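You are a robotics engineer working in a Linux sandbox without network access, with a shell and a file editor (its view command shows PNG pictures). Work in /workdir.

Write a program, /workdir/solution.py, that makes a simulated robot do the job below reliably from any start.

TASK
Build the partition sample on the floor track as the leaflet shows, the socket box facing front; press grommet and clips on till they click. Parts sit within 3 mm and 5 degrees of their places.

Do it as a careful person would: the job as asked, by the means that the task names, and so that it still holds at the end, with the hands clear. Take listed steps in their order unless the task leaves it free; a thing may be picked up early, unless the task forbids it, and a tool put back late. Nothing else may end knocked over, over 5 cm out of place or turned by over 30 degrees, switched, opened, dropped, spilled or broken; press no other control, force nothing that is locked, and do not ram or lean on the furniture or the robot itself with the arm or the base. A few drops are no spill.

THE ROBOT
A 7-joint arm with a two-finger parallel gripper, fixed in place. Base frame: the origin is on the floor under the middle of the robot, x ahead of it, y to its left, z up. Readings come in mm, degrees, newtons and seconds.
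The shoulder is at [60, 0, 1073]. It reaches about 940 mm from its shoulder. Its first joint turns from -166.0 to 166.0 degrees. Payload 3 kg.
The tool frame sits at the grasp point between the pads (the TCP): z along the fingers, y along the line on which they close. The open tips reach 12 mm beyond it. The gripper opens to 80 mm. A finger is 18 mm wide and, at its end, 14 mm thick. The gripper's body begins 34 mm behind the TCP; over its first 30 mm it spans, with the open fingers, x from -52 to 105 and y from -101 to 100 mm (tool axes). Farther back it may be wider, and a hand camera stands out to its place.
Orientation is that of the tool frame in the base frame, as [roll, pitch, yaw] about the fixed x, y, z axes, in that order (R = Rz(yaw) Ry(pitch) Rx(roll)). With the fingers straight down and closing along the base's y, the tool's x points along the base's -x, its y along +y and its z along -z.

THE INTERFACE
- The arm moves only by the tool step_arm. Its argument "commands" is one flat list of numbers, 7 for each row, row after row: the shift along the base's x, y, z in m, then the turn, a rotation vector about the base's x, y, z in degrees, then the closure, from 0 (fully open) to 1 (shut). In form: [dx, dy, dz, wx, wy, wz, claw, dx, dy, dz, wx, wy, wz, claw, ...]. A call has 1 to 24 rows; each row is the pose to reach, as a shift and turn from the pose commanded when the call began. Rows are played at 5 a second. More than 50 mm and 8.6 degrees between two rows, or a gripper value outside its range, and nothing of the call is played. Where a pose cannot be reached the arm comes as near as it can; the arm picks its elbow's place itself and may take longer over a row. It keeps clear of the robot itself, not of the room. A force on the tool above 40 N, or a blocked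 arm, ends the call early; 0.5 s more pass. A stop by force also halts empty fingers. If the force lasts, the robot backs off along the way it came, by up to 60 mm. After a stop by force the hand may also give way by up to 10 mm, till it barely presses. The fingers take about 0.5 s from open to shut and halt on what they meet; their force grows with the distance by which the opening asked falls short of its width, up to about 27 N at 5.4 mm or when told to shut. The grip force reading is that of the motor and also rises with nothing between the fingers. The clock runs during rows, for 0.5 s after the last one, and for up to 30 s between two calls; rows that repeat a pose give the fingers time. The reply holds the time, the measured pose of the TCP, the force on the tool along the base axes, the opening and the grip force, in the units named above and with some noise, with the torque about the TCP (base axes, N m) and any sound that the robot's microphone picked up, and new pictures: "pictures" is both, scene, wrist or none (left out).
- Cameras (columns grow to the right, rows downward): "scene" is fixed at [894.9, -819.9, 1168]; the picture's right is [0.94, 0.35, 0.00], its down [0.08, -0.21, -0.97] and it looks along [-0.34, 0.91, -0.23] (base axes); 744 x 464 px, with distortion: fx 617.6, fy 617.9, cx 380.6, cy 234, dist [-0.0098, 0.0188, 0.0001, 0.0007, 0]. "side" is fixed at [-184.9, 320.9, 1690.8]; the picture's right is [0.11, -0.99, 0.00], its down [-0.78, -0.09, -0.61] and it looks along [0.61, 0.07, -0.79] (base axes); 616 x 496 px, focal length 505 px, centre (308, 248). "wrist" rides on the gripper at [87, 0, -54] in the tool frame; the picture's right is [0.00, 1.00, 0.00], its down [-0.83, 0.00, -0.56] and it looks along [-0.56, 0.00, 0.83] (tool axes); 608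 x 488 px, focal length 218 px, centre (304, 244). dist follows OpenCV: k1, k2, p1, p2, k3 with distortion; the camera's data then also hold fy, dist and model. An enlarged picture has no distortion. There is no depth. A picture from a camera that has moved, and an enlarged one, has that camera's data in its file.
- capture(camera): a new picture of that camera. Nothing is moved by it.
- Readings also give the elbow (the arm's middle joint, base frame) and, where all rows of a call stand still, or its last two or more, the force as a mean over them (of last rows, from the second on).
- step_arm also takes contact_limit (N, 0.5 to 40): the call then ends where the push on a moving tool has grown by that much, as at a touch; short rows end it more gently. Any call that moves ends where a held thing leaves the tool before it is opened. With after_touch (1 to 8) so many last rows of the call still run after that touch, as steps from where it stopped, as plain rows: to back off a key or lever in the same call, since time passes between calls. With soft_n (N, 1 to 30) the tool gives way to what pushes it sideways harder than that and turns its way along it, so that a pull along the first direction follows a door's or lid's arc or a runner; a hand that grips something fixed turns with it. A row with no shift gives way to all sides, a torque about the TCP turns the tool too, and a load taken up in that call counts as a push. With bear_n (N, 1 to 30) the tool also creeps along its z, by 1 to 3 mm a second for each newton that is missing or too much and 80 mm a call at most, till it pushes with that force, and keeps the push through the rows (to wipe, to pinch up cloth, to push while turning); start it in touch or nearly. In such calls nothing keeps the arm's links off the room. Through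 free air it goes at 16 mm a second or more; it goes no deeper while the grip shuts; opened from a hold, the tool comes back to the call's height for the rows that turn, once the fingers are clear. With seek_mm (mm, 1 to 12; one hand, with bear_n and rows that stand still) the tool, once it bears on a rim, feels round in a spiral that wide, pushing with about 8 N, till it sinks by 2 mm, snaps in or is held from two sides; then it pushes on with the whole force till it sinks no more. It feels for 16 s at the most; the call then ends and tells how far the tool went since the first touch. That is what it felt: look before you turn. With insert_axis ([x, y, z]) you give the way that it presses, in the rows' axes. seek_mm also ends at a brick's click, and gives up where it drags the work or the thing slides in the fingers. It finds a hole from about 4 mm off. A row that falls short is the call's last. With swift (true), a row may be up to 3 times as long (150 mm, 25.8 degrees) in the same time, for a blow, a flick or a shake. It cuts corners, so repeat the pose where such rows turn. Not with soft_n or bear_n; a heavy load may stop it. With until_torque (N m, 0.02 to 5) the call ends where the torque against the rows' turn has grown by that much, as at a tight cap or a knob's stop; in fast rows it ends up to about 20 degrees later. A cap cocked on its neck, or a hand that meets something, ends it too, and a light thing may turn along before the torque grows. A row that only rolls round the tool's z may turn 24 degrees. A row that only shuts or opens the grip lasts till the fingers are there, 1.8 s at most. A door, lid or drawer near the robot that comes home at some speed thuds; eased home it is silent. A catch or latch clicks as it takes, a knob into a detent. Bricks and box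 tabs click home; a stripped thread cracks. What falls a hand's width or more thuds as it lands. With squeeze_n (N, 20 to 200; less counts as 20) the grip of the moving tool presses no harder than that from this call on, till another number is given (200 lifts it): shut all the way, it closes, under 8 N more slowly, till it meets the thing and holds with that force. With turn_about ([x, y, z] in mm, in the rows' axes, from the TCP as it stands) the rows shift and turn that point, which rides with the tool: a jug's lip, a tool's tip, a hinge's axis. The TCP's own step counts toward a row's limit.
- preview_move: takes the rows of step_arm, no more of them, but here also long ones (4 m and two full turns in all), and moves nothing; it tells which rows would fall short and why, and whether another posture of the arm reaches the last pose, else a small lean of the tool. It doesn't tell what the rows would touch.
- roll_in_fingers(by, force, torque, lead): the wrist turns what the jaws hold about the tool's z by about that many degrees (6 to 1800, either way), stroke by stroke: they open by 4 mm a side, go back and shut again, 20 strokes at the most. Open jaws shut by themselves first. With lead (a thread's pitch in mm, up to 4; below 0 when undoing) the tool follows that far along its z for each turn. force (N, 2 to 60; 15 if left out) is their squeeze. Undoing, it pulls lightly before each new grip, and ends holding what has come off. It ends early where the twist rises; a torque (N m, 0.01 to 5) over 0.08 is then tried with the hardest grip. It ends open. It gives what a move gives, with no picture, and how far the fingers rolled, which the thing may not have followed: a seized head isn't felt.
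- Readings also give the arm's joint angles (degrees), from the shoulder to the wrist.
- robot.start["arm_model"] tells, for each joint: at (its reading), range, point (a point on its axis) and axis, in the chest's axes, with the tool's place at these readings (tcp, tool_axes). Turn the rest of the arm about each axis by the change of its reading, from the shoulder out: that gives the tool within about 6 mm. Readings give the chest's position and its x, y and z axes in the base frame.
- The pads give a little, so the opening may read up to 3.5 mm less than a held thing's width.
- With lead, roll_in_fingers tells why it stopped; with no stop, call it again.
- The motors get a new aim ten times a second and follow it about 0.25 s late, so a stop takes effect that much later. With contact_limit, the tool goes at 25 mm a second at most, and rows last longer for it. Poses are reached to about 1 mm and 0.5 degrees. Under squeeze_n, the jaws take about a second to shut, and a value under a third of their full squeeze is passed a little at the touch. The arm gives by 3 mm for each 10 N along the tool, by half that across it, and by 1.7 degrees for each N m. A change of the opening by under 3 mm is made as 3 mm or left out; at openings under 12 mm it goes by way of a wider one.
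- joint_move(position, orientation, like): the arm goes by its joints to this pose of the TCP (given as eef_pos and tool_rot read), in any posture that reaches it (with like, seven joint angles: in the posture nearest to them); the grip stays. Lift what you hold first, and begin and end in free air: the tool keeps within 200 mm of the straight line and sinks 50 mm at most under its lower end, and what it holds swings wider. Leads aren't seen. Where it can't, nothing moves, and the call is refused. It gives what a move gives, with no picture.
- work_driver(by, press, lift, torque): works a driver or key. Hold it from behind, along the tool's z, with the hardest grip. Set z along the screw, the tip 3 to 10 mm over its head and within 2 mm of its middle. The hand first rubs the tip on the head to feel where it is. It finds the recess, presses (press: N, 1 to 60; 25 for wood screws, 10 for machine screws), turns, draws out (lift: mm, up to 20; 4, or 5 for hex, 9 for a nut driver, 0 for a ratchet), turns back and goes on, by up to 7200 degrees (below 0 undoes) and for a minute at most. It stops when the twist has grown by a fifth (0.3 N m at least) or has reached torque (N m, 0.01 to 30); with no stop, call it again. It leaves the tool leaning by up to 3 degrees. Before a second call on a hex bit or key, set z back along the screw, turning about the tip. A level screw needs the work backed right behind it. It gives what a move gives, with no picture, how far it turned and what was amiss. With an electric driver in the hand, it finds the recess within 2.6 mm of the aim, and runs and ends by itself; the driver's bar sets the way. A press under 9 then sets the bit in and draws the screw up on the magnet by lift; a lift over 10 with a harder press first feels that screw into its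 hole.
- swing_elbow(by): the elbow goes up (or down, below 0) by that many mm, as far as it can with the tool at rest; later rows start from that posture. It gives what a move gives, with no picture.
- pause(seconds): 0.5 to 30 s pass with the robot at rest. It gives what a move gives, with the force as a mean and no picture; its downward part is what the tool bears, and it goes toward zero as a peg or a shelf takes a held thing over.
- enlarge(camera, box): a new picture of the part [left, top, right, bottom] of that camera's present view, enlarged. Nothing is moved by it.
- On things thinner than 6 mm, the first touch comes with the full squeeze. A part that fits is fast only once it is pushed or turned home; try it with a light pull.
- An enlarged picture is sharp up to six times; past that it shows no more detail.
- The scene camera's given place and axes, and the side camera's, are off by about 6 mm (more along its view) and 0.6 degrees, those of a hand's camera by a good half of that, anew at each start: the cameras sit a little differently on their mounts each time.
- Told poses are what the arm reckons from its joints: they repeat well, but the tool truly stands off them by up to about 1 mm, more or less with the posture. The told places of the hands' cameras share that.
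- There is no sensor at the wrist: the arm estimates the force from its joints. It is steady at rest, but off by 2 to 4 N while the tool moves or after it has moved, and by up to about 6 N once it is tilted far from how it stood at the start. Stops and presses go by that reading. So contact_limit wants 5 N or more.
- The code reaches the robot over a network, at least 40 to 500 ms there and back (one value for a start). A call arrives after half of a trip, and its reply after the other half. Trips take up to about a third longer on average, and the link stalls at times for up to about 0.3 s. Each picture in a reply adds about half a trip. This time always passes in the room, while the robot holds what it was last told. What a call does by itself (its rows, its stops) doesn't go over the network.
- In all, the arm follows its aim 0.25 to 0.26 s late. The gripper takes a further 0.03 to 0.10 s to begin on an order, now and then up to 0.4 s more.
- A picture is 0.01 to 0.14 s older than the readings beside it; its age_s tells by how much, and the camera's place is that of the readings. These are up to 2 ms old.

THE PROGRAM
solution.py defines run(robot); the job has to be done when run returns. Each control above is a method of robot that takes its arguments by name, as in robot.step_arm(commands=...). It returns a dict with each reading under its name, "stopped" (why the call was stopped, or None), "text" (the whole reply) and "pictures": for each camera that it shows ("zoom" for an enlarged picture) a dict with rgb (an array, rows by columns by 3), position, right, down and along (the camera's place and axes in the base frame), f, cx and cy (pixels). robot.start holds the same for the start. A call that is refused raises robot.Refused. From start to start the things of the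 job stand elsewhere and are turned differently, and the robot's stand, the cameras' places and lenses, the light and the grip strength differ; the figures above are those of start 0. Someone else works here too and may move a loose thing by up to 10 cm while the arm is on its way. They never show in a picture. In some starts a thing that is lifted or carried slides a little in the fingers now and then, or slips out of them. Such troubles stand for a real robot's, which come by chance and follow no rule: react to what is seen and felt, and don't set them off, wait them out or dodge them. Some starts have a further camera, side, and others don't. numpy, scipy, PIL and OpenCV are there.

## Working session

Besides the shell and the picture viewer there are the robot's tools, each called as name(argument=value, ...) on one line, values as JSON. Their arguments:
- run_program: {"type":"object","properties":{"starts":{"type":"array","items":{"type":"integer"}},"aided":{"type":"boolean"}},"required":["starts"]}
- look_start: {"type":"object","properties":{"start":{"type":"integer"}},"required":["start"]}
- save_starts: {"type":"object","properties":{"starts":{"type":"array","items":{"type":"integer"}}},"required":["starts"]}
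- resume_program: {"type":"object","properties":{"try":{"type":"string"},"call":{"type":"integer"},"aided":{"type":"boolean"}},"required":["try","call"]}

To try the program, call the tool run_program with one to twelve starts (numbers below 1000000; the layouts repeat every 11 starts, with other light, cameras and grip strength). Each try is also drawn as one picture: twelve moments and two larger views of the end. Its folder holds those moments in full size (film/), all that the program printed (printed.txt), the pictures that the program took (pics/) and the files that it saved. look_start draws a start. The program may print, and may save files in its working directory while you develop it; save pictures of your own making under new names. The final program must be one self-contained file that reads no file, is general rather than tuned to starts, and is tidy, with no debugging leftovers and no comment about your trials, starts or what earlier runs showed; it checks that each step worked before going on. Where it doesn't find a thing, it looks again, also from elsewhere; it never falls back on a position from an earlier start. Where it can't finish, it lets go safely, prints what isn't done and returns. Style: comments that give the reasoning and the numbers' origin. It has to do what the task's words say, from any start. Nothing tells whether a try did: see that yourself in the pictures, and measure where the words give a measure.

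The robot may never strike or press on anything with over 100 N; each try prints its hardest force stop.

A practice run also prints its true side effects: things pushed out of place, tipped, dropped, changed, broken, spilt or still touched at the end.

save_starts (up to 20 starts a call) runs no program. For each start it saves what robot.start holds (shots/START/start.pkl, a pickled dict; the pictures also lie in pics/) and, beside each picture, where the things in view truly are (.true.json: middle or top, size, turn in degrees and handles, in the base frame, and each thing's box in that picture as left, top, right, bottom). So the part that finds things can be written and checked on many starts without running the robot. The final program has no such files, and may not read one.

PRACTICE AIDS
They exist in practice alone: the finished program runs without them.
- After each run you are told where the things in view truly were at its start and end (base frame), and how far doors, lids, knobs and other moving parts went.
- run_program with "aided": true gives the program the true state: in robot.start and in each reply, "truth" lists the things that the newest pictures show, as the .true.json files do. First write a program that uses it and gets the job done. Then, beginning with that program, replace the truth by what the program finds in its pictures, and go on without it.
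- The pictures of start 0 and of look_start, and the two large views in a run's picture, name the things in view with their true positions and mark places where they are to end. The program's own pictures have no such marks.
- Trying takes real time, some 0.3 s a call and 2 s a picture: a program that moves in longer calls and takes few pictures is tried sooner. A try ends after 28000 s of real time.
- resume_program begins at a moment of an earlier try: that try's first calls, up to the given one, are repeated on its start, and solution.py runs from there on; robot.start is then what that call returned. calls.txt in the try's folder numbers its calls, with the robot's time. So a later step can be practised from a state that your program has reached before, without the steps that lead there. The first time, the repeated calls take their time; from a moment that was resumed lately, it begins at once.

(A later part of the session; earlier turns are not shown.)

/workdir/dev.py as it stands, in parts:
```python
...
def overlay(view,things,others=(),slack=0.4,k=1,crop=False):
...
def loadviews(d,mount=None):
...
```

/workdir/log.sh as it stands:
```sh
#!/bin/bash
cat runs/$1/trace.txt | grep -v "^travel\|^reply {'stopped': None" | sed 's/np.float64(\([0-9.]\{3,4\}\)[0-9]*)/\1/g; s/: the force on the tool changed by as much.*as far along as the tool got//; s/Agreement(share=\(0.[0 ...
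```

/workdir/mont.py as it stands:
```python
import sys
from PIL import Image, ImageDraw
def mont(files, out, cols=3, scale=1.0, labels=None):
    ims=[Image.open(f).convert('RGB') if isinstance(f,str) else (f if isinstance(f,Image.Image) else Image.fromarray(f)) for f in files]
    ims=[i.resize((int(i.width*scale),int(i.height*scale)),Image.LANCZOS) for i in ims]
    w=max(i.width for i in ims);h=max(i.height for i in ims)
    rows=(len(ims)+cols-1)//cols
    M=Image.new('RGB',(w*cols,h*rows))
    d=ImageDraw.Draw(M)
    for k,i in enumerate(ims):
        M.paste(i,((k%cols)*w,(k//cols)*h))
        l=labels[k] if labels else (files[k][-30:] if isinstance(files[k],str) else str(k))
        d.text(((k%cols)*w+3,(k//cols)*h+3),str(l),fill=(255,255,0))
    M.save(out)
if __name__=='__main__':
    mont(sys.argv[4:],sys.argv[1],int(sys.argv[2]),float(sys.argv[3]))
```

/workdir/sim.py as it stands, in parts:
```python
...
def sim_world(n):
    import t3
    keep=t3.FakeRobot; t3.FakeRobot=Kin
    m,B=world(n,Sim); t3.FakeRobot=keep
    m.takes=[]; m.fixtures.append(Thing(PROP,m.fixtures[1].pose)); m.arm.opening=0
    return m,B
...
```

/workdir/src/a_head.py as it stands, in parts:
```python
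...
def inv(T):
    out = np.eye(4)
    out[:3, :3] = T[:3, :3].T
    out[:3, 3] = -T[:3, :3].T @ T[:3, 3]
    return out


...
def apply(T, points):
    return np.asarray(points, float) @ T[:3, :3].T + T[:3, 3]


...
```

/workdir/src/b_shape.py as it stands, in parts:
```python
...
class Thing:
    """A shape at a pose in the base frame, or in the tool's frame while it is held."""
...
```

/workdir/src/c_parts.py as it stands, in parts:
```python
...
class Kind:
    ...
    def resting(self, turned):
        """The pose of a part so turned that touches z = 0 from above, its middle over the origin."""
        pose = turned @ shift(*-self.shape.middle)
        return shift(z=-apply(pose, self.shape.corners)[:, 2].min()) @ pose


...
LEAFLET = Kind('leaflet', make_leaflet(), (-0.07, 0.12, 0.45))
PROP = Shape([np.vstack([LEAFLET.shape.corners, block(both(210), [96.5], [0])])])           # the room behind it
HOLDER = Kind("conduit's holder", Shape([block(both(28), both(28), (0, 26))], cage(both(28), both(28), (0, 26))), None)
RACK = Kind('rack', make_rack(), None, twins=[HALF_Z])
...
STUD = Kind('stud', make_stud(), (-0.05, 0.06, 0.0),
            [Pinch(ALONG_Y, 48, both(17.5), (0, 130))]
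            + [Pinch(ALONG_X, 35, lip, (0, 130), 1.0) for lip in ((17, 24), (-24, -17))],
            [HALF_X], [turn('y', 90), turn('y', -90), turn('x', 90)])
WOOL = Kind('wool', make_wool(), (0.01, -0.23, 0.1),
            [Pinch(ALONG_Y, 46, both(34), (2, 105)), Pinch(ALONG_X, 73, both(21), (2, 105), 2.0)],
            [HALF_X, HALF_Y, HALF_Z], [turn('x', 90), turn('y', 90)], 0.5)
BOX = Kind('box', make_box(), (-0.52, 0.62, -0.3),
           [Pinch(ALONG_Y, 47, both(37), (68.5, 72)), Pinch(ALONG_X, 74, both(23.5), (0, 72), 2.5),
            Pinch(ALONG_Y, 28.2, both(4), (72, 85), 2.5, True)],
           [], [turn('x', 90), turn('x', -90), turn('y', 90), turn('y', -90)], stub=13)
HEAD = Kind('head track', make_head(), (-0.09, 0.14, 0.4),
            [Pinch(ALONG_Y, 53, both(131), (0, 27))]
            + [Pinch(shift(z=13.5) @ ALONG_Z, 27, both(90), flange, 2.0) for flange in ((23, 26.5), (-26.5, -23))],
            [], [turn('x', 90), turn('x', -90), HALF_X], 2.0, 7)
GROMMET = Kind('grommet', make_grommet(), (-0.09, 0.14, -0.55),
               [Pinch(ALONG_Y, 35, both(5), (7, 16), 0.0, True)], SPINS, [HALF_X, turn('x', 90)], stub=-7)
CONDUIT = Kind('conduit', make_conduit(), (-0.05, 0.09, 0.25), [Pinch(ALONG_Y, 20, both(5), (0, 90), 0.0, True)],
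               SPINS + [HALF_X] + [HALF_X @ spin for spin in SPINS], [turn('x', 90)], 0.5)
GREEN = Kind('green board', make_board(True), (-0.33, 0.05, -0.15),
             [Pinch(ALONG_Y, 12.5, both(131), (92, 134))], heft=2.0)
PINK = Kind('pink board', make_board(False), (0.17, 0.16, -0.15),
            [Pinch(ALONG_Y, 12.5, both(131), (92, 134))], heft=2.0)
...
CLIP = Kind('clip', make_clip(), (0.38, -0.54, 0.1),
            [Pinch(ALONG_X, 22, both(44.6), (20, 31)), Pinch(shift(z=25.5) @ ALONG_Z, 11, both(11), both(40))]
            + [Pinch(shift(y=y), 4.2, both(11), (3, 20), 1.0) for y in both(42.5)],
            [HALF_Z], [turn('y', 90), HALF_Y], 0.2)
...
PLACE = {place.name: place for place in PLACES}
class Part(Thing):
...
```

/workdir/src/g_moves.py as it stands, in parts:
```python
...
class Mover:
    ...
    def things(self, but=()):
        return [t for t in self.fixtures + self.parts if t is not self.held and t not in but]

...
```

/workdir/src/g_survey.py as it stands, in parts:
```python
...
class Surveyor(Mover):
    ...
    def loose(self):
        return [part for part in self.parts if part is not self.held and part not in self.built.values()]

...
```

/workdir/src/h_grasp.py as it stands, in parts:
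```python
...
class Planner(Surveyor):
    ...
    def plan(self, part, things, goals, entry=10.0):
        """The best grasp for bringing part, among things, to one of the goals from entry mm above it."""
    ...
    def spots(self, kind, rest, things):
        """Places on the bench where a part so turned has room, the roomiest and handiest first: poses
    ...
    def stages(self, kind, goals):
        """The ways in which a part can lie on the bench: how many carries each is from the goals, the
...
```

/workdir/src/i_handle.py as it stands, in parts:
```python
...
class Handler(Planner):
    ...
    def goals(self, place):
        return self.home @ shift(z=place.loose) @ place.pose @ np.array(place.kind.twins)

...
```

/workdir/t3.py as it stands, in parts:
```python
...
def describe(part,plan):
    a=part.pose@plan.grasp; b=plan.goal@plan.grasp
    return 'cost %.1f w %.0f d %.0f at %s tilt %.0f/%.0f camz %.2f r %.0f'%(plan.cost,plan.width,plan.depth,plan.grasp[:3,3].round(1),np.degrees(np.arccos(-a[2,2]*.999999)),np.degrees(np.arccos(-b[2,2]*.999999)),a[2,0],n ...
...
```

View /workdir/runs/024_start74/film.png

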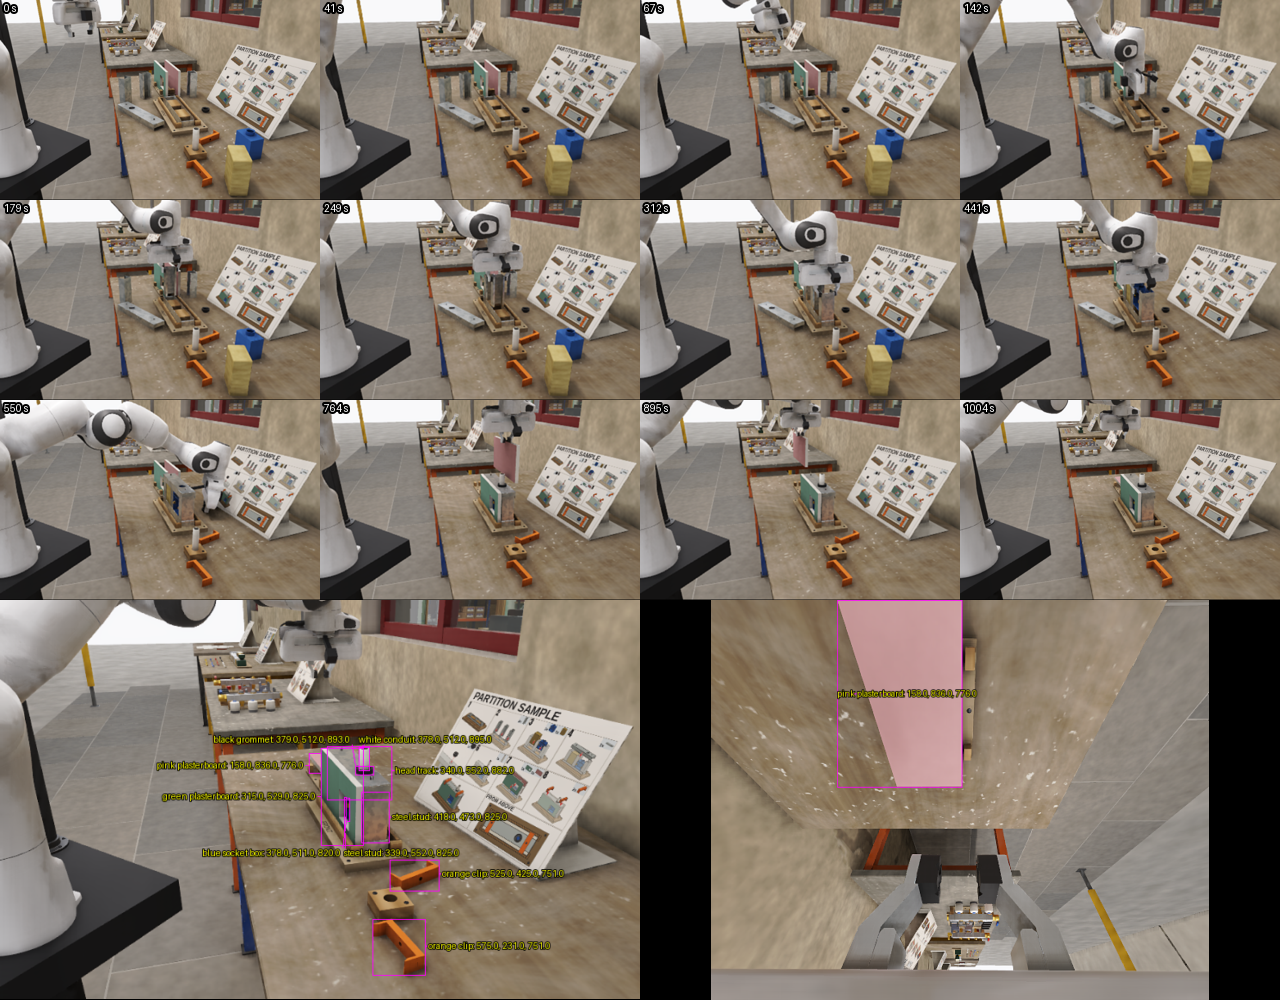

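```bash
cd /workdir && cat dev.py; ./log.sh 024_start78 190 | sed -n '/===== right clip/,$p' | grep -v "^hunt\|^inspect\|^base" | head -120
```

```text
import glob,pickle,sys,time
for f in sorted(glob.glob('/workdir/src/*.py')): exec(compile(open(f).read(),f,'exec'))
from mont import mont
TRACE='/dev/stdout'
np.set_printoptions(precision=2,suppress=True,linewidth=170)
def overlay(view,things,others=(),slack=0.4,k=1,crop=False):
    im=cv2.resize(view.rgb,None,fx=k,fy=k,interpolation=cv2.INTER_CUBIC)
    for th in things:
        t=Trace(th,view,others,1.0)
        if not t.count: continue
        m,w,_=t.match(slack)
        for p,ww in zip(t.pixels,w):
            c=tuple(int(x) for x in ((p+.5)*k-.5)*16)
            cv2.circle(im,c,14,(0,255,0) if ww>.3 else (255,0,0),-1,cv2.LINE_AA,4)
    return im
def oldviews(S,mount):
    out=[]
    for s in S:
        T=np.eye(4);T[:3,:3]=s['R'];T[:3,3]=s['p']
        out.append(View(s['pic'],mount,T,80))
    return out
def section(views,pose,axis,rng,a,b,k=12,step=2.0):
    """votes for edges parallel to axis, over the cross-section a x b"""
    oth=[i for i in range(3) if i!=axis]
    A,Bv=np.meshgrid(np.arange(a[0],a[1],1/k),np.arange(b[1],b[0],-1/k))
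    tot=np.zeros(A.shape);cnt=np.zeros(A.shape)
    for v in views:
        g=cv2.GaussianBlur(v.image,(0,0),.7)
        acc=np.zeros(A.shape+(3,));n=np.zeros(A.shape)
        for t in np.arange(rng[0],rng[1],step):
            L=np.zeros(A.shape+(3,));L[...,axis]=t;L[...,oth[0]]=A;L[...,oth[1]]=Bv
            px,_=v.project(apply(pose,L)); L[...,axis]+=1
            tg=unit(v.project(apply(pose,L))[0]-px); nr=tg[...,::-1]*(-1,1)
            ok=v.inside(px)
            acc+=(read(g,px+.5*nr)-read(g,px-.5*nr))*ok[...,None]; n+=ok
        e=np.linalg.norm(acc,axis=2)/np.maximum(n,1)
        e=e/(e+.04)
        tot+=e*(n>2);cnt+=(n>2)
    im=tot/np.maximum(cnt,1); im=(np.clip(im/im.max(),0,1)**2*255).astype(np.uint8)
    im=cv2.cvtColor(im,cv2.COLOR_GRAY2RGB)
    st=5 if k>=8 else 10
    for x in range(int(np.ceil(a[0]/st))*st,int(a[1]),st):
        px=int((x-a[0])*k); im[::6,px]=(255,0,0); cv2.putText(im,str(x),(px-10,10),0,.35,(255,255,0))
    for y in range(int(np.floor(b[0]/st)+1)*st,int(b[1]),st):
        py=int((b[1]-y)*k); im[py,::6]=(255,0,0); cv2.putText(im,str(y),(0,py),0,.35,(255,255,0))
    return im
def edge_offsets(thing,views,others=(),slack=.6):
    """per-edge offsets (thing frame) and ring radius changes"""
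    tr=[t for t in (Trace(thing,v,others,2.5*slack) for v in views) if t.count]
    M=thing.shape.marks
    for ln in np.unique(M[:,6]):
        mk=M[M[:,6]==ln]; ring=np.ptp(mk[:,3])>.5; c=mk[:,:3].mean(0)
        J=[];r=[];w=[]
        for t in tr:
            m,ww,seen=t.match(slack); s=t.line==ln
            own=(t.slopes(seen)@(inv(t.view.camera)@thing.pose_in(t.view))[:3,:3])[s]
            J.append(np.c_[own,(own*unit(t.local[s]-c)).sum(1)*ring]);r.append(m[s]);w.append(ww[s])
        J=np.vstack(J);r=np.concatenate(r);w=np.concatenate(w)
        if not len(w): print(int(ln),'unseen',c); continue
        ww=w
        for _ in range(6):
            x=np.linalg.solve(J.T@(J*ww[:,None])+.05*np.eye(4),J.T@(ww*r)); e=r-J@x; ww=np.sqrt(w)/(1+(e/.15)**2)
        print(int(ln),'ring' if ring else 'line',c,('r=%.2f'%np.linalg.norm(mk[0,:3]-c)) if ring else 'xyz'[np.abs(mk[0,3:6]).argmax()],'->',c+x[:3],('r=%.2f'%(np.linalg.norm(mk[0,:3]-c)+x[3])) if ring else '','n',len(w),'w %.2f'%w.mean(),'mad %.2f'%np.median(np.abs(e[w>.1])) if (w>.1).any() else '')
def loadviews(d,mount=None):
    out=[]
    with open(glob.glob(f'/workdir/runs/{d}/views.pkl' if 'start' in d else f'/workdir/runs/{d}*/views.pkl')[0],'rb') as f:
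        while True:
            try: pic,tool,width,six,truth=pickle.load(f)
            except EOFError: break
            pic['rgb']=cv2.imdecode(pic['rgb'],1)
            m=mount
            if m is None and six is not None: m=Mount(); m.six=six
            v=View(pic,m,tool,width); v.truth=truth; v.number=len(out)+1; out.append(v)
    return out
import json
class FakeRobot:
    def __init__(s,n): s.start=pickle.load(open(f'/workdir/shots/{n}/start.pkl','rb'))
def shot_truth(n):
    tr={}
    for f in glob.glob(f'/workdir/shots/{n}/pics/*.true.json'):
        for t in json.load(open(f))['things']: tr[(t['name'],tuple(t['centre']))]=t
    return list(tr.values())
def survey_of(n):
    pose,s,tr=pickle.load(open('/workdir/cal10.pkl','rb'))[n]; mount=Mount(); mount.six=s
    return loadviews(f'010_start{n}',mount),Part(BASE,pose),truth_parts(tr),tr
def crop(view,points,size=300):
    px=view.project(points)[0]; c=(px.min(0)+px.max(0))/2; r=np.ptp(px,axis=0).max()/2
    k=size/2/r; M=np.array([[k,0,size/2-k*c[0]],[0,k,size/2-k*c[1]]])
    return cv2.warpAffine(view.rgb,M,(size,size),flags=cv2.INTER_CUBIC)
def ortho(view,pose,a,b,k=4):
    """picture of the plane z=0 of pose"""
    A,Bv=np.meshgrid(np.arange(a[0],a[1],1/k),np.arange(b[1],b[0],-1/k))
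    px=view.project(apply(pose,np.dstack([A,Bv,0*A])))[0]
    im=np.ascontiguousarray(read(view.rgb,px)); st=10 if k>=4 else 20 if k>=2 else 50
    for x in range(int(np.ceil(a[0]/st))*st,int(a[1]),st):
        p=int((x-a[0])*k); im[::8,p]=(255,0,0); cv2.putText(im,str(x),(p-10,10),0,.35,(255,255,0))
    for y in range(int(np.floor(b[0]/st)+1)*st,int(b[1]),st):
        p=int((b[1]-y)*k); im[p,::8]=(255,0,0); cv2.putText(im,str(y),(0,p),0,.35,(255,255,0))
    return im
===== right clip
detour clip cost 3.4 11.0 16.0 [-10.07 0.33 25.5 ]
confirm clip [ 0.23 0.22 0.06 0.15 -0.05 -0.55] A(0.87 137/137) 0.87 151
confirm clip [ 0.69 0.63 0.6 0.09 -0.1 0.24] A(0.93 149/149) 0.95 152
grip clip 11.0 10.5 33.3 [ 1.9 -2.9 0.6] off [ 1.1 0.78 -0.15 0.18 0.1 0.2 ]
hold clip [-0.01 -0.01 0.1 0. -0.04 -0.24] 0.96 93 153 10.5 0 [0.96 0.96 0.96]
hold clip [ 0.59 0.03 -0.05 -0. -0.17 0.07] 0.96 94 154 10.5 0 [0.95 0.95 0.95]
set down [ 0.3 -0.01 0.25 -0.31 -0.08 -0.21] None [ 0.4 -1.5 0.3]
lies [ 0.27 -1.73 0.04 -0.9 0. -0. ]
confirm clip [ 0.11 0.04 -0.01 0.01 0.08 -0.15] A(0.93 155/155) 0.96 156
detour clip cost 14.9 4.2 9.5 [-17.38 42.5 10.57]
confirm clip [ 0.12 -0.65 0.71 0.12 0.59 0.62] A(0.93 218/218) 0.94 157
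confirm clip [-0.35 -0.34 -0.24 0.26 -0.24 -0.09] A(0.94 215/215) 0.91 158
grip clip 4.2 3.0 32.8 [ 1.9 -3. 0.2] off [ 0.14 0.15 -0.51 0.22 0.19 -0.04]
hold clip [ 0.23 0.02 -0.18 -0.02 0.2 -0.05] 0.93 189 159 3.0 2 [0.92 0.92 0.92]
reply {'stopped': 'stopped in row 9: the held thing left the tool; the commanded pose is now the measured one', 'heard': 'thud', 'stopped in row 9': 'the held thing left the tool; the comman
TROUBLE the arm was stopped on its way stopped in row 9: the held thing left the tool; the commanded pose is now the measured one
fallen clip [(0.76, 6, 0, array([550., 386., 757.])), (0.76, 6, 0, array([550., 386., 757.])), (0.76, 6, 0, array([550., 386., 757.]))]
examine clip 0.87 [ 298.41 -144.72 -2.72] up [ 0. 0. -1.] low -0.0 [164, 165]
found clip [549.25 385.63 756.16] 178.4997772597676 [ 0. 0. -1.]
===== right clip
detour clip cost 3.7 22.0 7.0 [-0. -0. 15.02]
confirm clip [ 0.41 -0.69 -0.24 -0.95 -0.14 0.1 ] A(0.93 142/142) 0.93 166
confirm clip [ 0.45 0.48 0.14 0.66 -0.08 -0.1 ] A(0.96 143/143) 0.80 167
grip clip 22.0 21.1 32.1 [ 1.2 -1.5 -0.6] off [-0.37 -0.15 0.65 0.09 0.2 -0. ]
hold clip [-0.71 0.02 -0.65 -0.02 -0.34 -0. ] 0.96 76 168 21.1 0 [0.94 0.94 0.94]
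hold clip [-0.02 -0.22 1.75 -0.03 0.28 -0.1 ] 0.98 78 169 21.1 2 [0.92 0.92 0.95]
set down [ 0.19 -0.06 -0.24 -0.27 -0.12 0.22] None [ 1.5 -1.5 1.9]
lies [-2.21 0.02 0.08 0. -0. 0.3 ]
confirm clip [ 0.08 -0.1 0.07 0.13 -0.26 -0. ] A(0.93 147/147) 0.96 171
TROUBLE there was no way to take the clip None
===== right clip
detour clip cost 4.2 4.2 12.0 [ -1.63 -42.5 3.01]
confirm clip [-0.83 -0.25 -0.16 -0.05 -0.21 0.29] A(0.70 207/207) 0.71 172
confirm clip [ 0.01 0. 0.27 -0.25 0.24 -0.23] A(0.95 204/204) 0.94 173
grip clip 4.2 3.2 33.3 [1. 0.3 1.3] off [ 0.22 -0.41 -0.56 -0.35 -0.15 0.06]
hold clip [-1. 0.18 0.78 0.06 0. -0.65] 0.94 176 174 3.2 0 [0.92 0.92 0.92]
hold clip [-0.21 0.07 0.86 0.1 0.02 -0.47] 0.89 175 175 3.2 2 [0.88 0.88 0.88]
set down [ 0.03 -0.21 0.37 -0.16 0.14 -0.01] None [0.6 0.1 1.3]
lies [ 1.39 -0.99 0.52 0. -0. 1. ]
confirm clip [-0. 0.06 0.28 0.05 -0.38 0.02] A(0.93 205/205) 0.94 177
TROUBLE there was no way to take the clip None
===== right clip
detour clip cost 4.0 22.0 7.0 [-0. -0.98 14.26]
confirm clip [ 0.47 -1. -0.05 0.27 0.08 0.17] A(0.86 132/132) 0.86 178
confirm clip [ 0.11 0.4 -0.61 0. 0.14 -0.03] A(0.95 147/147) 0.77 179
grip clip 22.0 21.1 32.2 [ 2.5 -2.2 -0.1] off [-0.42 0.44 0.47 0.14 0.24 -0.12]
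hold clip [ 0.1 -0.18 0.33 -0.01 1.56 0.1 ] 0.97 82 180 21.1 0 [0.94 0.94 0.94]
hold clip [-0.2 -0.13 0.25 -0.01 0.09 -0.03] 0.97 85 181 21.1 0 [0.96 0.96 0.96]
set down [ 0.62 0.04 -0.48 0.07 -0.15 0.1 ] None [ 1.8 -2. 1.8]
lies [ 0.07 0.19 0.17 -0. -0. 0.07]
confirm clip [ 0.03 -0.09 0.37 -0.16 -0.11 -0. ] A(0.93 150/150) 0.96 183
TROUBLE there was no way to take the clip None
===== right clip
detour clip cost 4.0 22.0 7.0 [-0. -0.98 14.26]
confirm clip [ 0.81 0.08 0.23 0.19 -0.16 0.03] A(0.90 153/153) 0.91 184
confirm clip [-0.06 1.32 -0.21 0.12 0.09 -0.01] A(0.95 140/140) 0.75 185
grip clip 22.0 21.1 32.0 [ 2.8 -2.2 0.4] off [ 0.21 0.18 0.26 -0.14 0.04 -0.06]
hold clip [-0.45 0.58 -0.23 -0.01 -0.23 0.03] 0.97 70 186 21.1 0 [0.95 0.95 0.93]
hold clip [ 0.04 0.09 -0.12 0.01 0.25 0. ] 0.95 71 187 21.1 0 [0.95 0.93 0.93]
set down [ 0.2 0.51 0.21 0.36 -0.11 0.06] None [ 1.5 -0.9 1.2]
lies [ 0.15 0.1 0.3 0. -0. 0.03]
confirm clip [ 0.06 0.11 0.17 0.13 -0.2 0.01] A(0.96 146/146) 0.97 189
TROUBLE there was no way to take the clip None
===== right clip
detour clip cost 3.8 22.0 7.0 [ 0. 0. 15.02]
reply {'out of reach, approached as far as the arm can': 'row 1'}
confirm clip [-1.13 -1.4 0.01 0.08 0.03 -0.07] A(0.90 153/153) 0.90 190
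confirm clip [ 0.49 0.18 -0.23 -0.17 0.02 0.08] A(0.95 143/143) 0.72 191
grip clip 22.0 21.1 32.7 [ 1.8 -1.6 1.1] off [0.29 0.12 0.14 0.04 0.17 0.05]
hold clip [ 0.03 -0.15 0.36 0. -0.06 -0.01] 0.97 78 192 21.1 0 [0.96 0.96 0.96]
reply {'out of reach, approached as far as the arm can': 'row 1'}
hold clip [ 0.34 0.91 0.05 0. 0.07 -0.05] 0.97 81 193 21.1 1 [0.96 0.96 0.95]
set down [-0.18 0.81 -0.33 -0.01 -0.08 -0.15] None [ 2.1 -2. 0.7]
lies [ 0.21 1.35 0.26 -0. 0. 0.33]
confirm clip [-0.07 -0.1 0.14 -0.2 0.23 0.01] A(0.94 148/148) 0.96 195
TROUBLE there was no way to take the clip None
===== right clip
detour clip cost 13.1 4.2 12.0 [-6.07 42.5 0.85]
reply {'out of reach, approached as far as the arm can': 'row 1'}
confirm clip [-0.12 0.59 0.46 -0.3 0.51 0.26] A(0.89 205/205) 0.89 196
confirm clip [ 0.53 -0.56 -0.42 0.22 -0.39 -0.04] A(0.95 202/202) 0.84 197
grip clip 4.2 3.2 33.3 [ 0.1 -0.7 1.4] off [ 0.47 0.17 -0.08 0.18 0.34 0.27]
hold clip [-1.26 -0.34 1.55 0.14 -0.27 -1.94] 0.94 160 198 3.0 0 [0.91 0.91 0.64]
reply {'stopped': 'stopped in row 12: the held thing left the tool; the commanded pose is now the measured one', 'heard': 'thud', 'stopped in row 12': 'the held thing left the tool; the comm
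TROUBLE the arm was stopped on its way stopped in row 12: the held thing left the tool; the commanded pose is now the measured one
reply {'out of reach, approached as far as the arm can': 'row 1'}
reply {'out of reach, approached as far as the arm can': 'row 1'}
reply {'out of reach, approached as far as the arm can': 'row 1'}
reply {'out of reach, approached as far as the arm can': 'row 1'}
fallen clip [(0.79, 6, -1, array([-134., 346., 751.])), (0.79, 6, -1, array([-134., 346., 751.]))]
reply {'out of reach, approached as far as the arm can': 'row 1'}
reply {'out of reach, approached as far as the arm can': 'row 1'}
examine clip 0.91 [-385.27 -185.47 -7.28] up [-1. -0. 0.] low -0.4 [203, 204]
found clip [-134.49 345.89 751.24] -45.34111530316275 [-1. -0. 0.]
===== right clip
detour clip cost 15.7 4.2 9.5 [-17.38 42.5 10.57]
reply {'out of reach, approached as far as the arm can': 'row 1'}
confirm clip [ 0.35 -0.38 0.77 0.37 0.21 0.58] A(0.91 218/218) 0.93 205
confirm clip [ 0.22 -0.8 -0.73 0.21 0.07 -0.28] A(0.95 216/216) 0.86 206
reply {'out of reach, approached as far as the arm can': "row 7 (row 7: the arm would meet the robot's body; short by 3.0 mm and 0.0 degrees)"}
TROUBLE the fingers met something at the clip None
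===== right clip
detour clip cost 23.8 4.2 9.5 [-17.38 42.5 10.57]
reply {'out of reach, approached as far as the arm can': 'row 1'}
confirm clip [ 0. 0.77 0.65 -0.25 0.28 0.11] A(0.91 218/218) 0.93 207
confirm clip [-0.18 -0.75 -0.44 0.31 -0.29 -0.1 ] A(0.93 215/215) 0.77 208
reply {'out of reach, approached as far as the arm can': "row 7 (row 7: the arm would meet the robot's body; short by 4.0 mm and 0.0 degrees)"}
TROUBLE the fingers met something at the clip None
===== right clip
detour clip cost 31.8 4.2 9.5 [-17.38 42.5 10.57]
reply {'out of reach, approached as far as the arm can': 'row 1'}
confirm clip [ 0.09 0.92 0.52 -0.3 0.21 0.27] A(0.93 216/216) 0.94 209
confirm clip [-0.22 -0.88 -0.47 0.42 -0.15 -0.21] A(0.95 215/215) 0.80 210
reply {'out of reach, approached as far as the arm can': "row 7 (row 7: the arm would meet the robot's body; short by 5.0 mm and 0.0 degrees)"}
TROUBLE the fingers met something at the clip None
cpu 924.439523591
```

```bash
cd /workdir && cat sim.py; cat scen.py; cat one.py; cat sub.py
```

```text
"""Kinematic stand-in for the robot: checks plans and ways without pictures."""
from t3 import *
import dev
class Kin:
    Refused=Exception
    def __init__(s,n):
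        s.start=FakeRobot(n).start; s.chain=Chain(s.start); s.chain.low,s.chain.high=(np.array(s.start['arm_model']['range'])+(1,-1)).T; s.chain.low[3]=28
        s.pose=shift(*s.start['eef_pos']); s.pose[:3,:3]=Rotation.from_euler('xyz',s.start['tool_rot'],degrees=True).as_matrix()
        s.joints=np.array(s.start['joint angles']); s.width=80; s.block=0; s.rows=0
    def reply(s,text=''):
        return {'eef_pos':s.pose[:3,3].copy(),'tool_rot':Rotation.from_matrix(s.pose[:3,:3]).as_euler('xyz',degrees=True),'joint angles':s.joints,'width':s.width,'grasp_force':0,'wrist_force':[0,0,0],'ft_torque':[0,0,0],'stopped':None,'text':text}
    def step_arm(s,commands,**k):
        rows=np.array(commands).reshape(-1,7); P=[]
        for r in rows:
            p=shift(*s.pose[:3,3]+1000*r[:3]); p[:3,:3]=Rotation.from_rotvec(r[3:6],degrees=True).as_matrix()@s.pose[:3,:3]; P.append(p)
        s.rows+=len(P); text=''
        for p in P[3::4]+P[-1:]:
            if max(apart(p,s.pose))<1e-3: continue
            j,ok=s.chain.solve([p],s.joints); s.joints=j[0]
            if ok[0]: s.pose=p
            else: s.pose=s.chain.forward(j)[0][0]; text='out of reach'
        s.width=max(s.block,80*(1-rows[-1,6]))
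        return s.reply(text)
    def pause(s,**k): return s.reply()
    def swing_elbow(s,**k): return s.reply()
LOG=[]
dev.trace=lambda *a: LOG.append(a)
class Sim(Builder):
    def still_photo(s,*a,**k): return None
    def review(s,v): return True
    def confirm(s,*a): pass
    def check_hold(s,v): pass
    def refit(s,*a): pass
    def seen_at(s,p,v): return p.pose
    def measure(s,name): s.built[name].pose=s.base.pose@PLACE[name].pose
    def survey(s): return []
    def feel_height(s,v): pass
    def take(s,part,plan):
        s.arm.robot.block=plan.width-.5; s.takes.append((part.kind.name,describe(part,plan))); Builder.take(s,part,plan)
    def let_go(s,lies): s.arm.robot.block=0; Builder.let_go(s,lies)
    def press(s,name,*a): Builder.press(s,name,40,1); s.clicked.add(name)
dev.seat=lambda *a,**k: None
dev.print=lambda *a,**k: LOG.append(a)
def sim_world(n):
    import t3
    keep=t3.FakeRobot; t3.FakeRobot=Kin
    m,B=world(n,Sim); t3.FakeRobot=keep
    m.takes=[]; m.fixtures.append(Thing(PROP,m.fixtures[1].pose)); m.arm.opening=0
    return m,B
def finish(m,B,upto):
    for place in PLACES:
        if place.name==upto: break
        ps=[q for q in m.loose() if q.kind is place.kind]
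        p=min(ps,key=lambda q:np.linalg.norm(q.middle-m.chain.shoulder))
        if p.kind in BOARDS: m.slots.append(p.pose)
        p.pose=B@place.pose; m.built[place.name]=p; m.clicked.add(place.name)
def one_step(m,name):
    keep=dev.PLACES; dev.PLACES=[PLACE[name]]
    try: m.build()
    finally: dev.PLACES=keep
    return m.done(PLACE[name])
def troubles(): return [str(a[1]) for a in LOG if a[0]=='TROUBLE']
if __name__=='__main__':
    for n in map(int,sys.argv[1:]):
        m,B=sim_world(n); LOG.clear(); t=time.time(); m.build()
        print(n,all(map(m.done,PLACES)),len(m.takes),'takes',m.arm.robot.rows,'rows %.0fs'%(time.time()-t),troubles())
        for k in m.takes:
            if float(k[1].split()[1])>7: print('    ',*k)
"""Random troubles in the kinematic stand-in: python3 scen.py moved|dropped seed count [kinds]"""
from sim import *
mode,seed,count=sys.argv[1],int(sys.argv[2]),int(sys.argv[3])
def scenario(mode,seed,kinds=()):
    rng=np.random.default_rng(seed)
    n=seed%11; m,B=sim_world(n)
    opts=[p for p in PLACES if p.kind not in BOARDS and (mode=='dropped' or p.kind is not CONDUIT) and (not kinds or p.kind.name.split()[0] in kinds)]
    place=opts[rng.integers(len(opts))]; finish(m,B,place.name)
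    ps=[p for p in m.loose() if p.kind is place.kind]
    for p in ps[1:]: m.fixtures.append(Thing(p.shape,p.pose)); m.parts.remove(p)
    p=ps[0]; old=p.pose
    for k in range(200):
        if mode=='moved':
            d=rng.uniform(30,100); a=rng.uniform(0,7); p.pose=shift(d*np.cos(a),d*np.sin(a))@old
            p.pose=moved(p.pose,level_axes(p),turn('z',rng.uniform(-45,45)))
        else:
            xy=old[:2,3]+rng.uniform()*((B@place.pose)[:2,3]-old[:2,3])+rng.normal(0,40,2)
            p.pose=shift(*xy,m.bench)@p.kind.resting(turn('z',rng.uniform(0,360))@p.kind.lies[rng.integers(len(p.kind.lies))] if rng.uniform()<.5 else turn('z',rng.uniform(0,360))@p.kind.rests[rng.integers(len(p.kind.rests))])
        if clearance([p],m.things([p]),5)>2 and np.hypot(*(p.middle-m.chain.shoulder)[:2])>250: break
    return m,B,place,p
if __name__=='__main__':
  for s in range(seed,seed+count):
    m,B,place,p=scenario(mode,s,sys.argv[4:]); LOG.clear(); t=time.time(); where=apply(inv(B),p.middle).round(); up=p.pose[2,:3].round(1); r=np.hypot(*(p.middle-m.chain.shoulder)[:2]); gap=clearance([p],m.things([p]),99)
    dev.PATIENCE=4
    ok=one_step(m,place.name)
    if not ok or troubles() or time.time()-t>40: print(s,'L%d'%(s%11),place.name,'OK' if ok else 'FAIL',where[:2],'up',up,'r %.0f gap %.0f'%(r,gap),len(m.takes),'takes %.0fs'%(time.time()-t),troubles(),flush=True)
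  print('done',seed,count)
import sys
args=sys.argv[1:]; sys.argv=['x','moved','0','0']
from scen import *
for a in args:
    mode,s=('moved' if a[0]=='m' else 'dropped'),int(a[1:])
    m,B,place,p=scenario(mode,s); LOG.clear(); t=time.time(); dev.PATIENCE=4
    ok=one_step(m,place.name)
    print(a,place.name,ok,'%.0fs'%(time.time()-t),troubles())
    for k in m.takes: print('     ',*k)
    sys.stdout.flush()
def sub(p,a,b):
    p='/workdir/src/'+p; s=open(p).read(); assert s.count(a)==1,(p,s.count(a),a); open(p,'w').write(s.replace(a,b))
def span(p,a,b,new):
    p='/workdir/src/'+p; s=open(p).read(); i=s.index(a); j=s.index(b,i) if b else len(s); open(p,'w').write(s[:i]+new+s[j:])
```

```bash
cd /workdir && for r in 70 73 75 76 77 68; do echo "#### $r"; ./log.sh 024_start$r 150 | grep "TROUBLE\|=====\|^detour\|^examine\|MEASURED\|heard" | grep -v "snap" | awk '{printf "%s | ", substr($0,1,95)} END {print ""}' | sed 's/===== /\n/g' | awk 'length>110' ; done
```

```text
#### 70
left stud | TROUBLE the stud did not come away stopped in row 6: the held thing left the tool; the commande | examine stud 0.82 [-342.63 -173.56 46.19] up [-0. -0. -1.] low -0.6 [22, 23] | 
right stud | reply {'stopped': 'stopped in row 12: the held thing left the tool; the commanded pose is now t | TROUBLE the arm was stopped on its way stopped in row 12: the held thing left the tool; the com | examine stud 0.84 [-470.28 -205.35 -0.9 ] up [ 1. -0. -0.] low -0.1 [45, 46] | 
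pink board | detour pink board cost 15.4 12.5 22.0 [ 71.42 0. 128.51] | MEASURED pink board [ 0.25 0.78 -1.16] 0.4148722349456355 A(0.89 404/633) [116, 117, 118] | 
right clip | detour clip cost 2.2 11.0 16.0 [-8.49 1.5 25.5 ] | detour clip cost 15.6 4.2 9.5 [-17.38 -42.5 10.57] | TROUBLE the clip did not come away stopped in row 6: the held thing left the tool; the commande | examine clip 0.94 [-356.19 -208.44 -7.49] up [-1. 0. 0.] low -0.2 [145, 146] | 
right clip | detour clip cost 23.6 4.2 9.5 [-17.38 -42.5 10.57] | TROUBLE the clip is not where it was None | examine clip 0.93 [-307.33 -134.18 -7.28] up [-1. 0. 0.] low -0.1 [153, 154] | 
right clip | detour clip cost 15.3 4.2 9.5 [-17.38 -42.5 10.57] | MEASURED right clip [-0.18 0.07 1.27] 1.2775508193676053 A(0.85 609/627) [167, 168, 169] | 
#### 73
left clip | detour clip cost 15.5 4.2 9.5 [-18.02 -42.5 10.96] | reply {'stopped': 'stopped in row 10: the held thing left the tool; the commanded pose is now t | TROUBLE the arm was stopped on its way stopped in row 10: the held thing left the tool; the com | examine clip 0.90 [-16.19 183.7 -2.92] up [-0. 0. -1.] low -0.4 [98, 99] | 
left clip | detour clip cost 2.8 11.0 16.0 [-8.49 -1.5 25.5 ] | detour clip cost 15.6 4.2 9.5 [-18.02 42.5 10.96] | MEASURED left clip [ 1.09 -0.15 0.9 ] 0.14661946289611508 A(0.88 583/603) [118, 119, 120] | 
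right clip | detour clip cost 4.2 4.2 12.0 [-1.63 42.5 3.01] | detour clip cost 10.8 4.2 16.0 [ -2.7 -42.5 2.27] | reply {'stopped': 'stopped in row 16: the held thing left the tool; the commanded pose is now t | TROUBLE the arm was stopped on its way stopped in row 16: the held thing left the tool; the com | examine clip 0.93 [-368.89 -180.88 -7.79] up [ 1. -0. 0.] low -0.9 [135, 136] | 
right clip | detour clip cost 2.0 11.0 16.0 [ 7.74 -0.68 25.5 ] | TROUBLE the arm was stopped on its way stopped in row 5: the held thing left the tool; the comm | examine clip 0.95 [-358.57 -159.15 -3.28] up [ 0. -0. -1.] low -0.8 [144, 145] | 
right clip | detour clip cost 3.9 4.2 12.0 [-1.63 42.5 3.01] | reply {'stopped': 'stopped in row 8: the held thing left the tool; the commanded pose is now th | TROUBLE the arm was stopped on its way stopped in row 8: the held thing left the tool; the comm | examine clip 0.97 [-373.9 -170.07 -2.93] up [-0. -0. -1.] low -0.5 [153, 154] | 
right clip | detour clip cost 3.9 4.2 12.0 [-1.63 42.5 3.01] | detour clip cost 3.8 4.2 12.0 [-1.63 42.5 3.01] | TROUBLE there was no way to take the clip None | 
right clip | detour clip cost 4.0 4.2 12.0 [-1.63 42.5 3.01] | detour clip cost 10.6 4.2 16.0 [ -2.7 -42.5 2.27] | detour clip cost 15.3 4.2 9.5 [-17.38 42.5 10.57] | 
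#### 75
left clip | detour clip cost 2.0 11.0 16.0 [-8.49 -1.5 25.5 ] | detour clip cost 17.1 4.2 7.0 [-19.54 42.5 11.82] | 
right clip | detour clip cost 2.5 11.0 16.0 [ -8.45 -20.59 25.5 ] | detour clip cost 15.3 4.2 9.5 [-17.38 42.5 10.57] | MEASURED right clip [-0.85 0.47 1.8 ] 0.23311787068755474 A(0.85 570/587) [169, 170, 171] | 
#### 76
pink board | TROUBLE the arm was stopped on its way stopped in row 20: the held thing left the tool; the com | examine pink board 0.87 [13.01 96.41 48.67] up [0. 0. 1.] low -0.4 [89, 90] | 
right clip | detour clip cost 2.0 11.0 16.0 [-8.49 -1.5 25.5 ] | detour clip cost 15.0 4.2 9.5 [-17.38 -42.5 10.57] | MEASURED right clip [0.02 0.02 1.64] 0.36470341441060605 A(0.83 566/586) [132, 133, 134] | 
#### 77
grommet | reply {'stopped': 'stopped in row 6: the held thing left the tool; the commanded pose is now th | TROUBLE the arm was stopped on its way stopped in row 6: the held thing left the tool; the comm | examine grommet 0.95 [ 211.99 -115.81 -9.86] up [0. 0. 1.] low 0.1 [65, 66] | 
pink board | TROUBLE the pink board did not come away stopped in row 5: the held thing left the tool; the co | examine pink board 0.89 [-325.09 71.65 56.98] up [-0. 0. 1.] low 7.9 [97, 98] | 
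left clip | detour clip cost 16.5 4.2 7.0 [-19.54 -42.5 11.82] | TROUBLE the clip is not where it was None | examine clip 0.95 [-294.08 -167.7 -3.08] up [-0. -0. 1.] low -0.4 [120, 121] | 
left clip | reply {'stopped': 'stopped in row 15: the held thing left the tool; the commanded pose is now t | TROUBLE the arm was stopped on its way stopped in row 15: the held thing left the tool; the com | examine clip 0.97 [-237.67 -155.38 -7.4 ] up [ 1. -0. 0.] low -0.3 [129, 130] | 
left clip | detour clip cost 2.9 11.0 16.0 [-8.49 1.5 25.5 ] | detour clip cost 15.4 4.2 9.5 [-18.02 42.5 10.96] | 
right clip | detour clip cost 2.1 11.0 16.0 [ 7.71 -3.79 25.5 ] | detour clip cost 14.9 4.2 9.5 [ 17.38 -42.5 10.57] | TROUBLE the clip did not come away stopped in row 6: the held thing left the tool; the commande | examine clip 0.94 [-379.36 -185.64 -7. ] up [-1. -0. 0.] low 0.2 [163, 164] | 
#### 68
right clip | detour clip cost 2.1 11.0 16.0 [-7.74 0.68 25.5 ] | detour clip cost 14.9 4.2 9.5 [-17.38 -42.5 10.57] | 
```

```bash
cd /workdir && cat t3.py | head -40; cat > st.py <<'E'
"""the kinematic stand-in at a saved state"""
from sim import *
def states(run):
    f=open(f'/workdir/runs/{run}/states.pkl','rb'); out=[]
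    while True:
        try: out.append(pickle.load(f))
        except EOFError: return out
KK={getattr(dev,n).name:getattr(dev,n) for n in 'BASE LEAFLET HOLDER STUD WOOL BOX HEAD GROMMET CONDUIT GREEN PINK CLIP RACK'.split()}
def state_world(run,i):
    S=states(run)[i]; n=int(run.split('start')[1])%11; m,B=sim_world(n)
    mk=lambda k,p: Thing(PROP,p) if k=='prop' else Part(KK[k],p)
    m.fixtures=[mk(*r) for r in S['fixtures']]; m.parts=[mk(*r) for r in S['parts']]; m.base=m.fixtures[0]
    m.home,m.bench,m.trodden,m.slots,m.clicked=S['home'],S['bench'],S['trodden'],S['slots'],S['clicked']
    m.built={n:min(m.parts,key=lambda q:np.abs(q.pose-p).sum()) for n,(k,p) in S['built'].items()}
    return m,S
E
cat > t40.py <<'E'
from st import *
run=sys.argv[1]
for i,S in enumerate(states(run)): print(i,S['time'],[k for k,p in S['lost']],len(S['built']))
m,S=state_world(run,int(sys.argv[2])); p=m.loose()[0]; print(p.kind.name,apply(inv(m.home),p.middle),p.pose[2,:3],m.trodden, apply(inv(m.home),m.chain.shoulder))
place=PLACE['right clip']; goals=m.goals(place); things=m.things([p])
for c,rest,rel in m.stages(p.kind,goals):
    pl=m.spots(p.kind,rest,things)
    print(c,rest[2,:3],len(pl),{tuple(apply(inv(m.home),q[:3,3]).round()[:2].tolist()) for q in pl})
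    t=time.time(); stops=[q@p.kind.resting(r) for q in pl for r in rel]; plan=m.plan(p,things,stops); print('   ',plan and (describe(p,plan),plan.number%len(rel)),'%.1fs'%(time.time()-t))
E
python3 t40.py 024_start78 4
```

```text
from dev import *
LEAF={0:(679,575,-41),1:(225,876,0),2:(792,-535,-148),3:(665,716,-44),4:(768,723,-44),7:(814,65,-86),8:(608,734,-38),9:(571,683,-61),10:(639,713,-34),5:(733,549,-32),6:(670,638,-42)}
def describe(part,plan):
    a=part.pose@plan.grasp; b=plan.goal@plan.grasp
    return 'cost %.1f w %.0f d %.0f at %s tilt %.0f/%.0f camz %.2f r %.0f'%(plan.cost,plan.width,plan.depth,plan.grasp[:3,3].round(1),np.degrees(np.arccos(-a[2,2]*.999999)),np.degrees(np.arccos(-b[2,2]*.999999)),a[2,0],np.hypot(a[0,3]-60,a[1,3]))
def world(n,cls=None):
    m=(cls or Planner)(FakeRobot(n)); m.bench=739.5; m.tallest=142
    m.parts=truth_parts(shot_truth(n))
    g=[p for p in m.parts if p.kind is GREEN][0]
    B=g.pose@shift(325,-8,10); m.base=Part(BASE,B); m.home=B
    c=[p for p in m.parts if p.kind is CONDUIT][0]; L=LEAF[n%11]
    m.fixtures=[m.base,Part(LEAFLET,shift(*L[:2],740)@turn('z',L[2])),Part(HOLDER,c.pose@shift(z=-8))]+[Part(RACK,g.pose@inv(SLOTS[0]))]; m.rack=m.fixtures[-1]
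    feet=np.vstack([apply(inv(B)@t.pose,t.shape.corners)[:,:2] for t in m.things() if t.shape not in (GREEN.shape,PINK.shape)]); m.trodden=feet.min(0),feet.max(0)
    return m,B
if __name__=='__main__':
  for n in map(int,sys.argv[1:]):
    m,B=world(n); T=time.time()
    print('=== start',n,len(m.parts),'base r %.0f'%np.hypot(B[0,3]-60,B[1,3]))
    loose=list(m.parts)
    G=lambda place:[B@shift(z=place.loose)@place.pose@tw for tw in place.kind.twins]
    for k,place in enumerate(PLACES):
        t=time.time()
        goals=G(place)
        cands=[p for p in loose if p.kind is place.kind]
        for it in range(4):
            plans=[(m.plan(p,m.things([p]),goals,place.entry),p) for p in cands]
            plans=[x for x in plans if x[0]]
            if plans:
                plan,p=min(plans,key=lambda x:x[0].cost)
                if plan.cost>5.5 or time.time()-t>10: print('%-12s'%place.name,describe(p,plan),'%.1fs'%(time.time()-t))
                break
            p=cands[0]
            d=m.detour(p,m.things([p]),goals,place.entry,3)
            if not d: print(place.name,'NO WAY',np.hypot(p.pose[0,3]-60,p.pose[1,3]),'%.1fs'%(time.time()-t)); break
            print('   detour',place.name,describe(p,d[0]),apply(inv(B),d[1][:3,3]).round(),'%.1fs'%(time.time()-t)); p.pose=d[1]
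        p.pose=B@place.pose; loose.remove(p)
    print('   total %.0fs'%(time.time()-T))
0 506.9 ['box'] 4
1 771.7 ['head track'] 5
2 976.9 [] 6
3 1710.7 ['clip'] 11
4 1845.8 [] 11
5 1935.9 [] 11
6 2023.0 [] 11
7 2114.0 [] 11
8 2212.2 [] 11
9 2268.0 ['clip'] 11
10 2361.6 [] 11
11 2390.3 [] 11
12 2418.9 [] 11
clip [ 159.99 -185.23   -2.65] [-0.01 -0.   -1.  ] (array([-442.22, -225.11]), array([427.61, 443.89])) [-190.2  -531.07  314.28]
1 [0. 0. 1.] 36 {(218.0, -185.0), (318.0, -185.0), (-402.0, -185.0)}
    None 0.3s
2 [1. 0. 0.] 36 {(218.0, -185.0), (318.0, -185.0), (-402.0, -185.0)}
    ('cost 10.3 w 4 d 12 at [-11.1 -42.5   3.3] tilt 45/33 camz 0.70 r 472', np.int64(4)) 0.9s
2 [-1.  0.  0.] 36 {(218.0, -185.0), (318.0, -185.0), (-402.0, -185.0)}
    ('cost 10.3 w 4 d 12 at [-11.1 -42.5   3.3] tilt 45/33 camz 0.70 r 472', np.int64(4)) 0.9s
3 [-0.  0. -1.] 36 {(218.0, -185.0), (318.0, -185.0), (-402.0, -185.0)}
    ('cost 3.8 w 22 d 7 at [-0. -0. 15.] tilt 0/0 camz 0.00 r 492', np.int64(0)) 12.4s
```

```bash
cd /workdir && cat > t41.py <<'E'
from st import *
m,S=state_world('024_start74',0); V=loadviews('024_start74')
T=[t for t in m.things() if t.shape is not PROP]
ims=[]
for k in (85,86):
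    v=V[k-1]; v.mount.tint=S['tint']
    m.base.pose=m.home
    ims.append(overlay(v,[m.base]+[m.built[n] for n in m.built],T,k=1))
cv2.imwrite('v/a.png',cv2.cvtColor(np.hstack(ims),cv2.COLOR_RGB2BGR))
E
python3 t41.py; for r in runs/024_start*; do echo $r $(./log.sh $(basename $r) 200 | awk '/^=====/{n=$2" "$3} /^base/{gsub(/[\[\]]/," "); d=sqrt($2*$2+$3*$3+$4*$4); if(d>1.2) printf "%s:%.1f,%.1f,%.1f(%s) ", n,$2,$3,$4,$9}' | cut -c1-260); done
```

```text
runs/024_start68
runs/024_start69
runs/024_start70
runs/024_start71
runs/024_start72
runs/024_start73
runs/024_start74 pink board:0.4,-3.4,0.1(118/465)) pink board:0.4,-3.3,0.1(63/936)) pink board:0.4,-3.4,0.1(118/952)) pink board:0.4,-3.4,0.1(118/936)) pink board:0.4,-3.4,0.1(119/952)) pink board:0.4,-3.4,0.1(119/948)) pink board:0.4,-3.4,0.1(118/948)) pink board:0.4,-3.4,0.1
runs/024_start75
runs/024_start76
runs/024_start77
runs/024_start78
```

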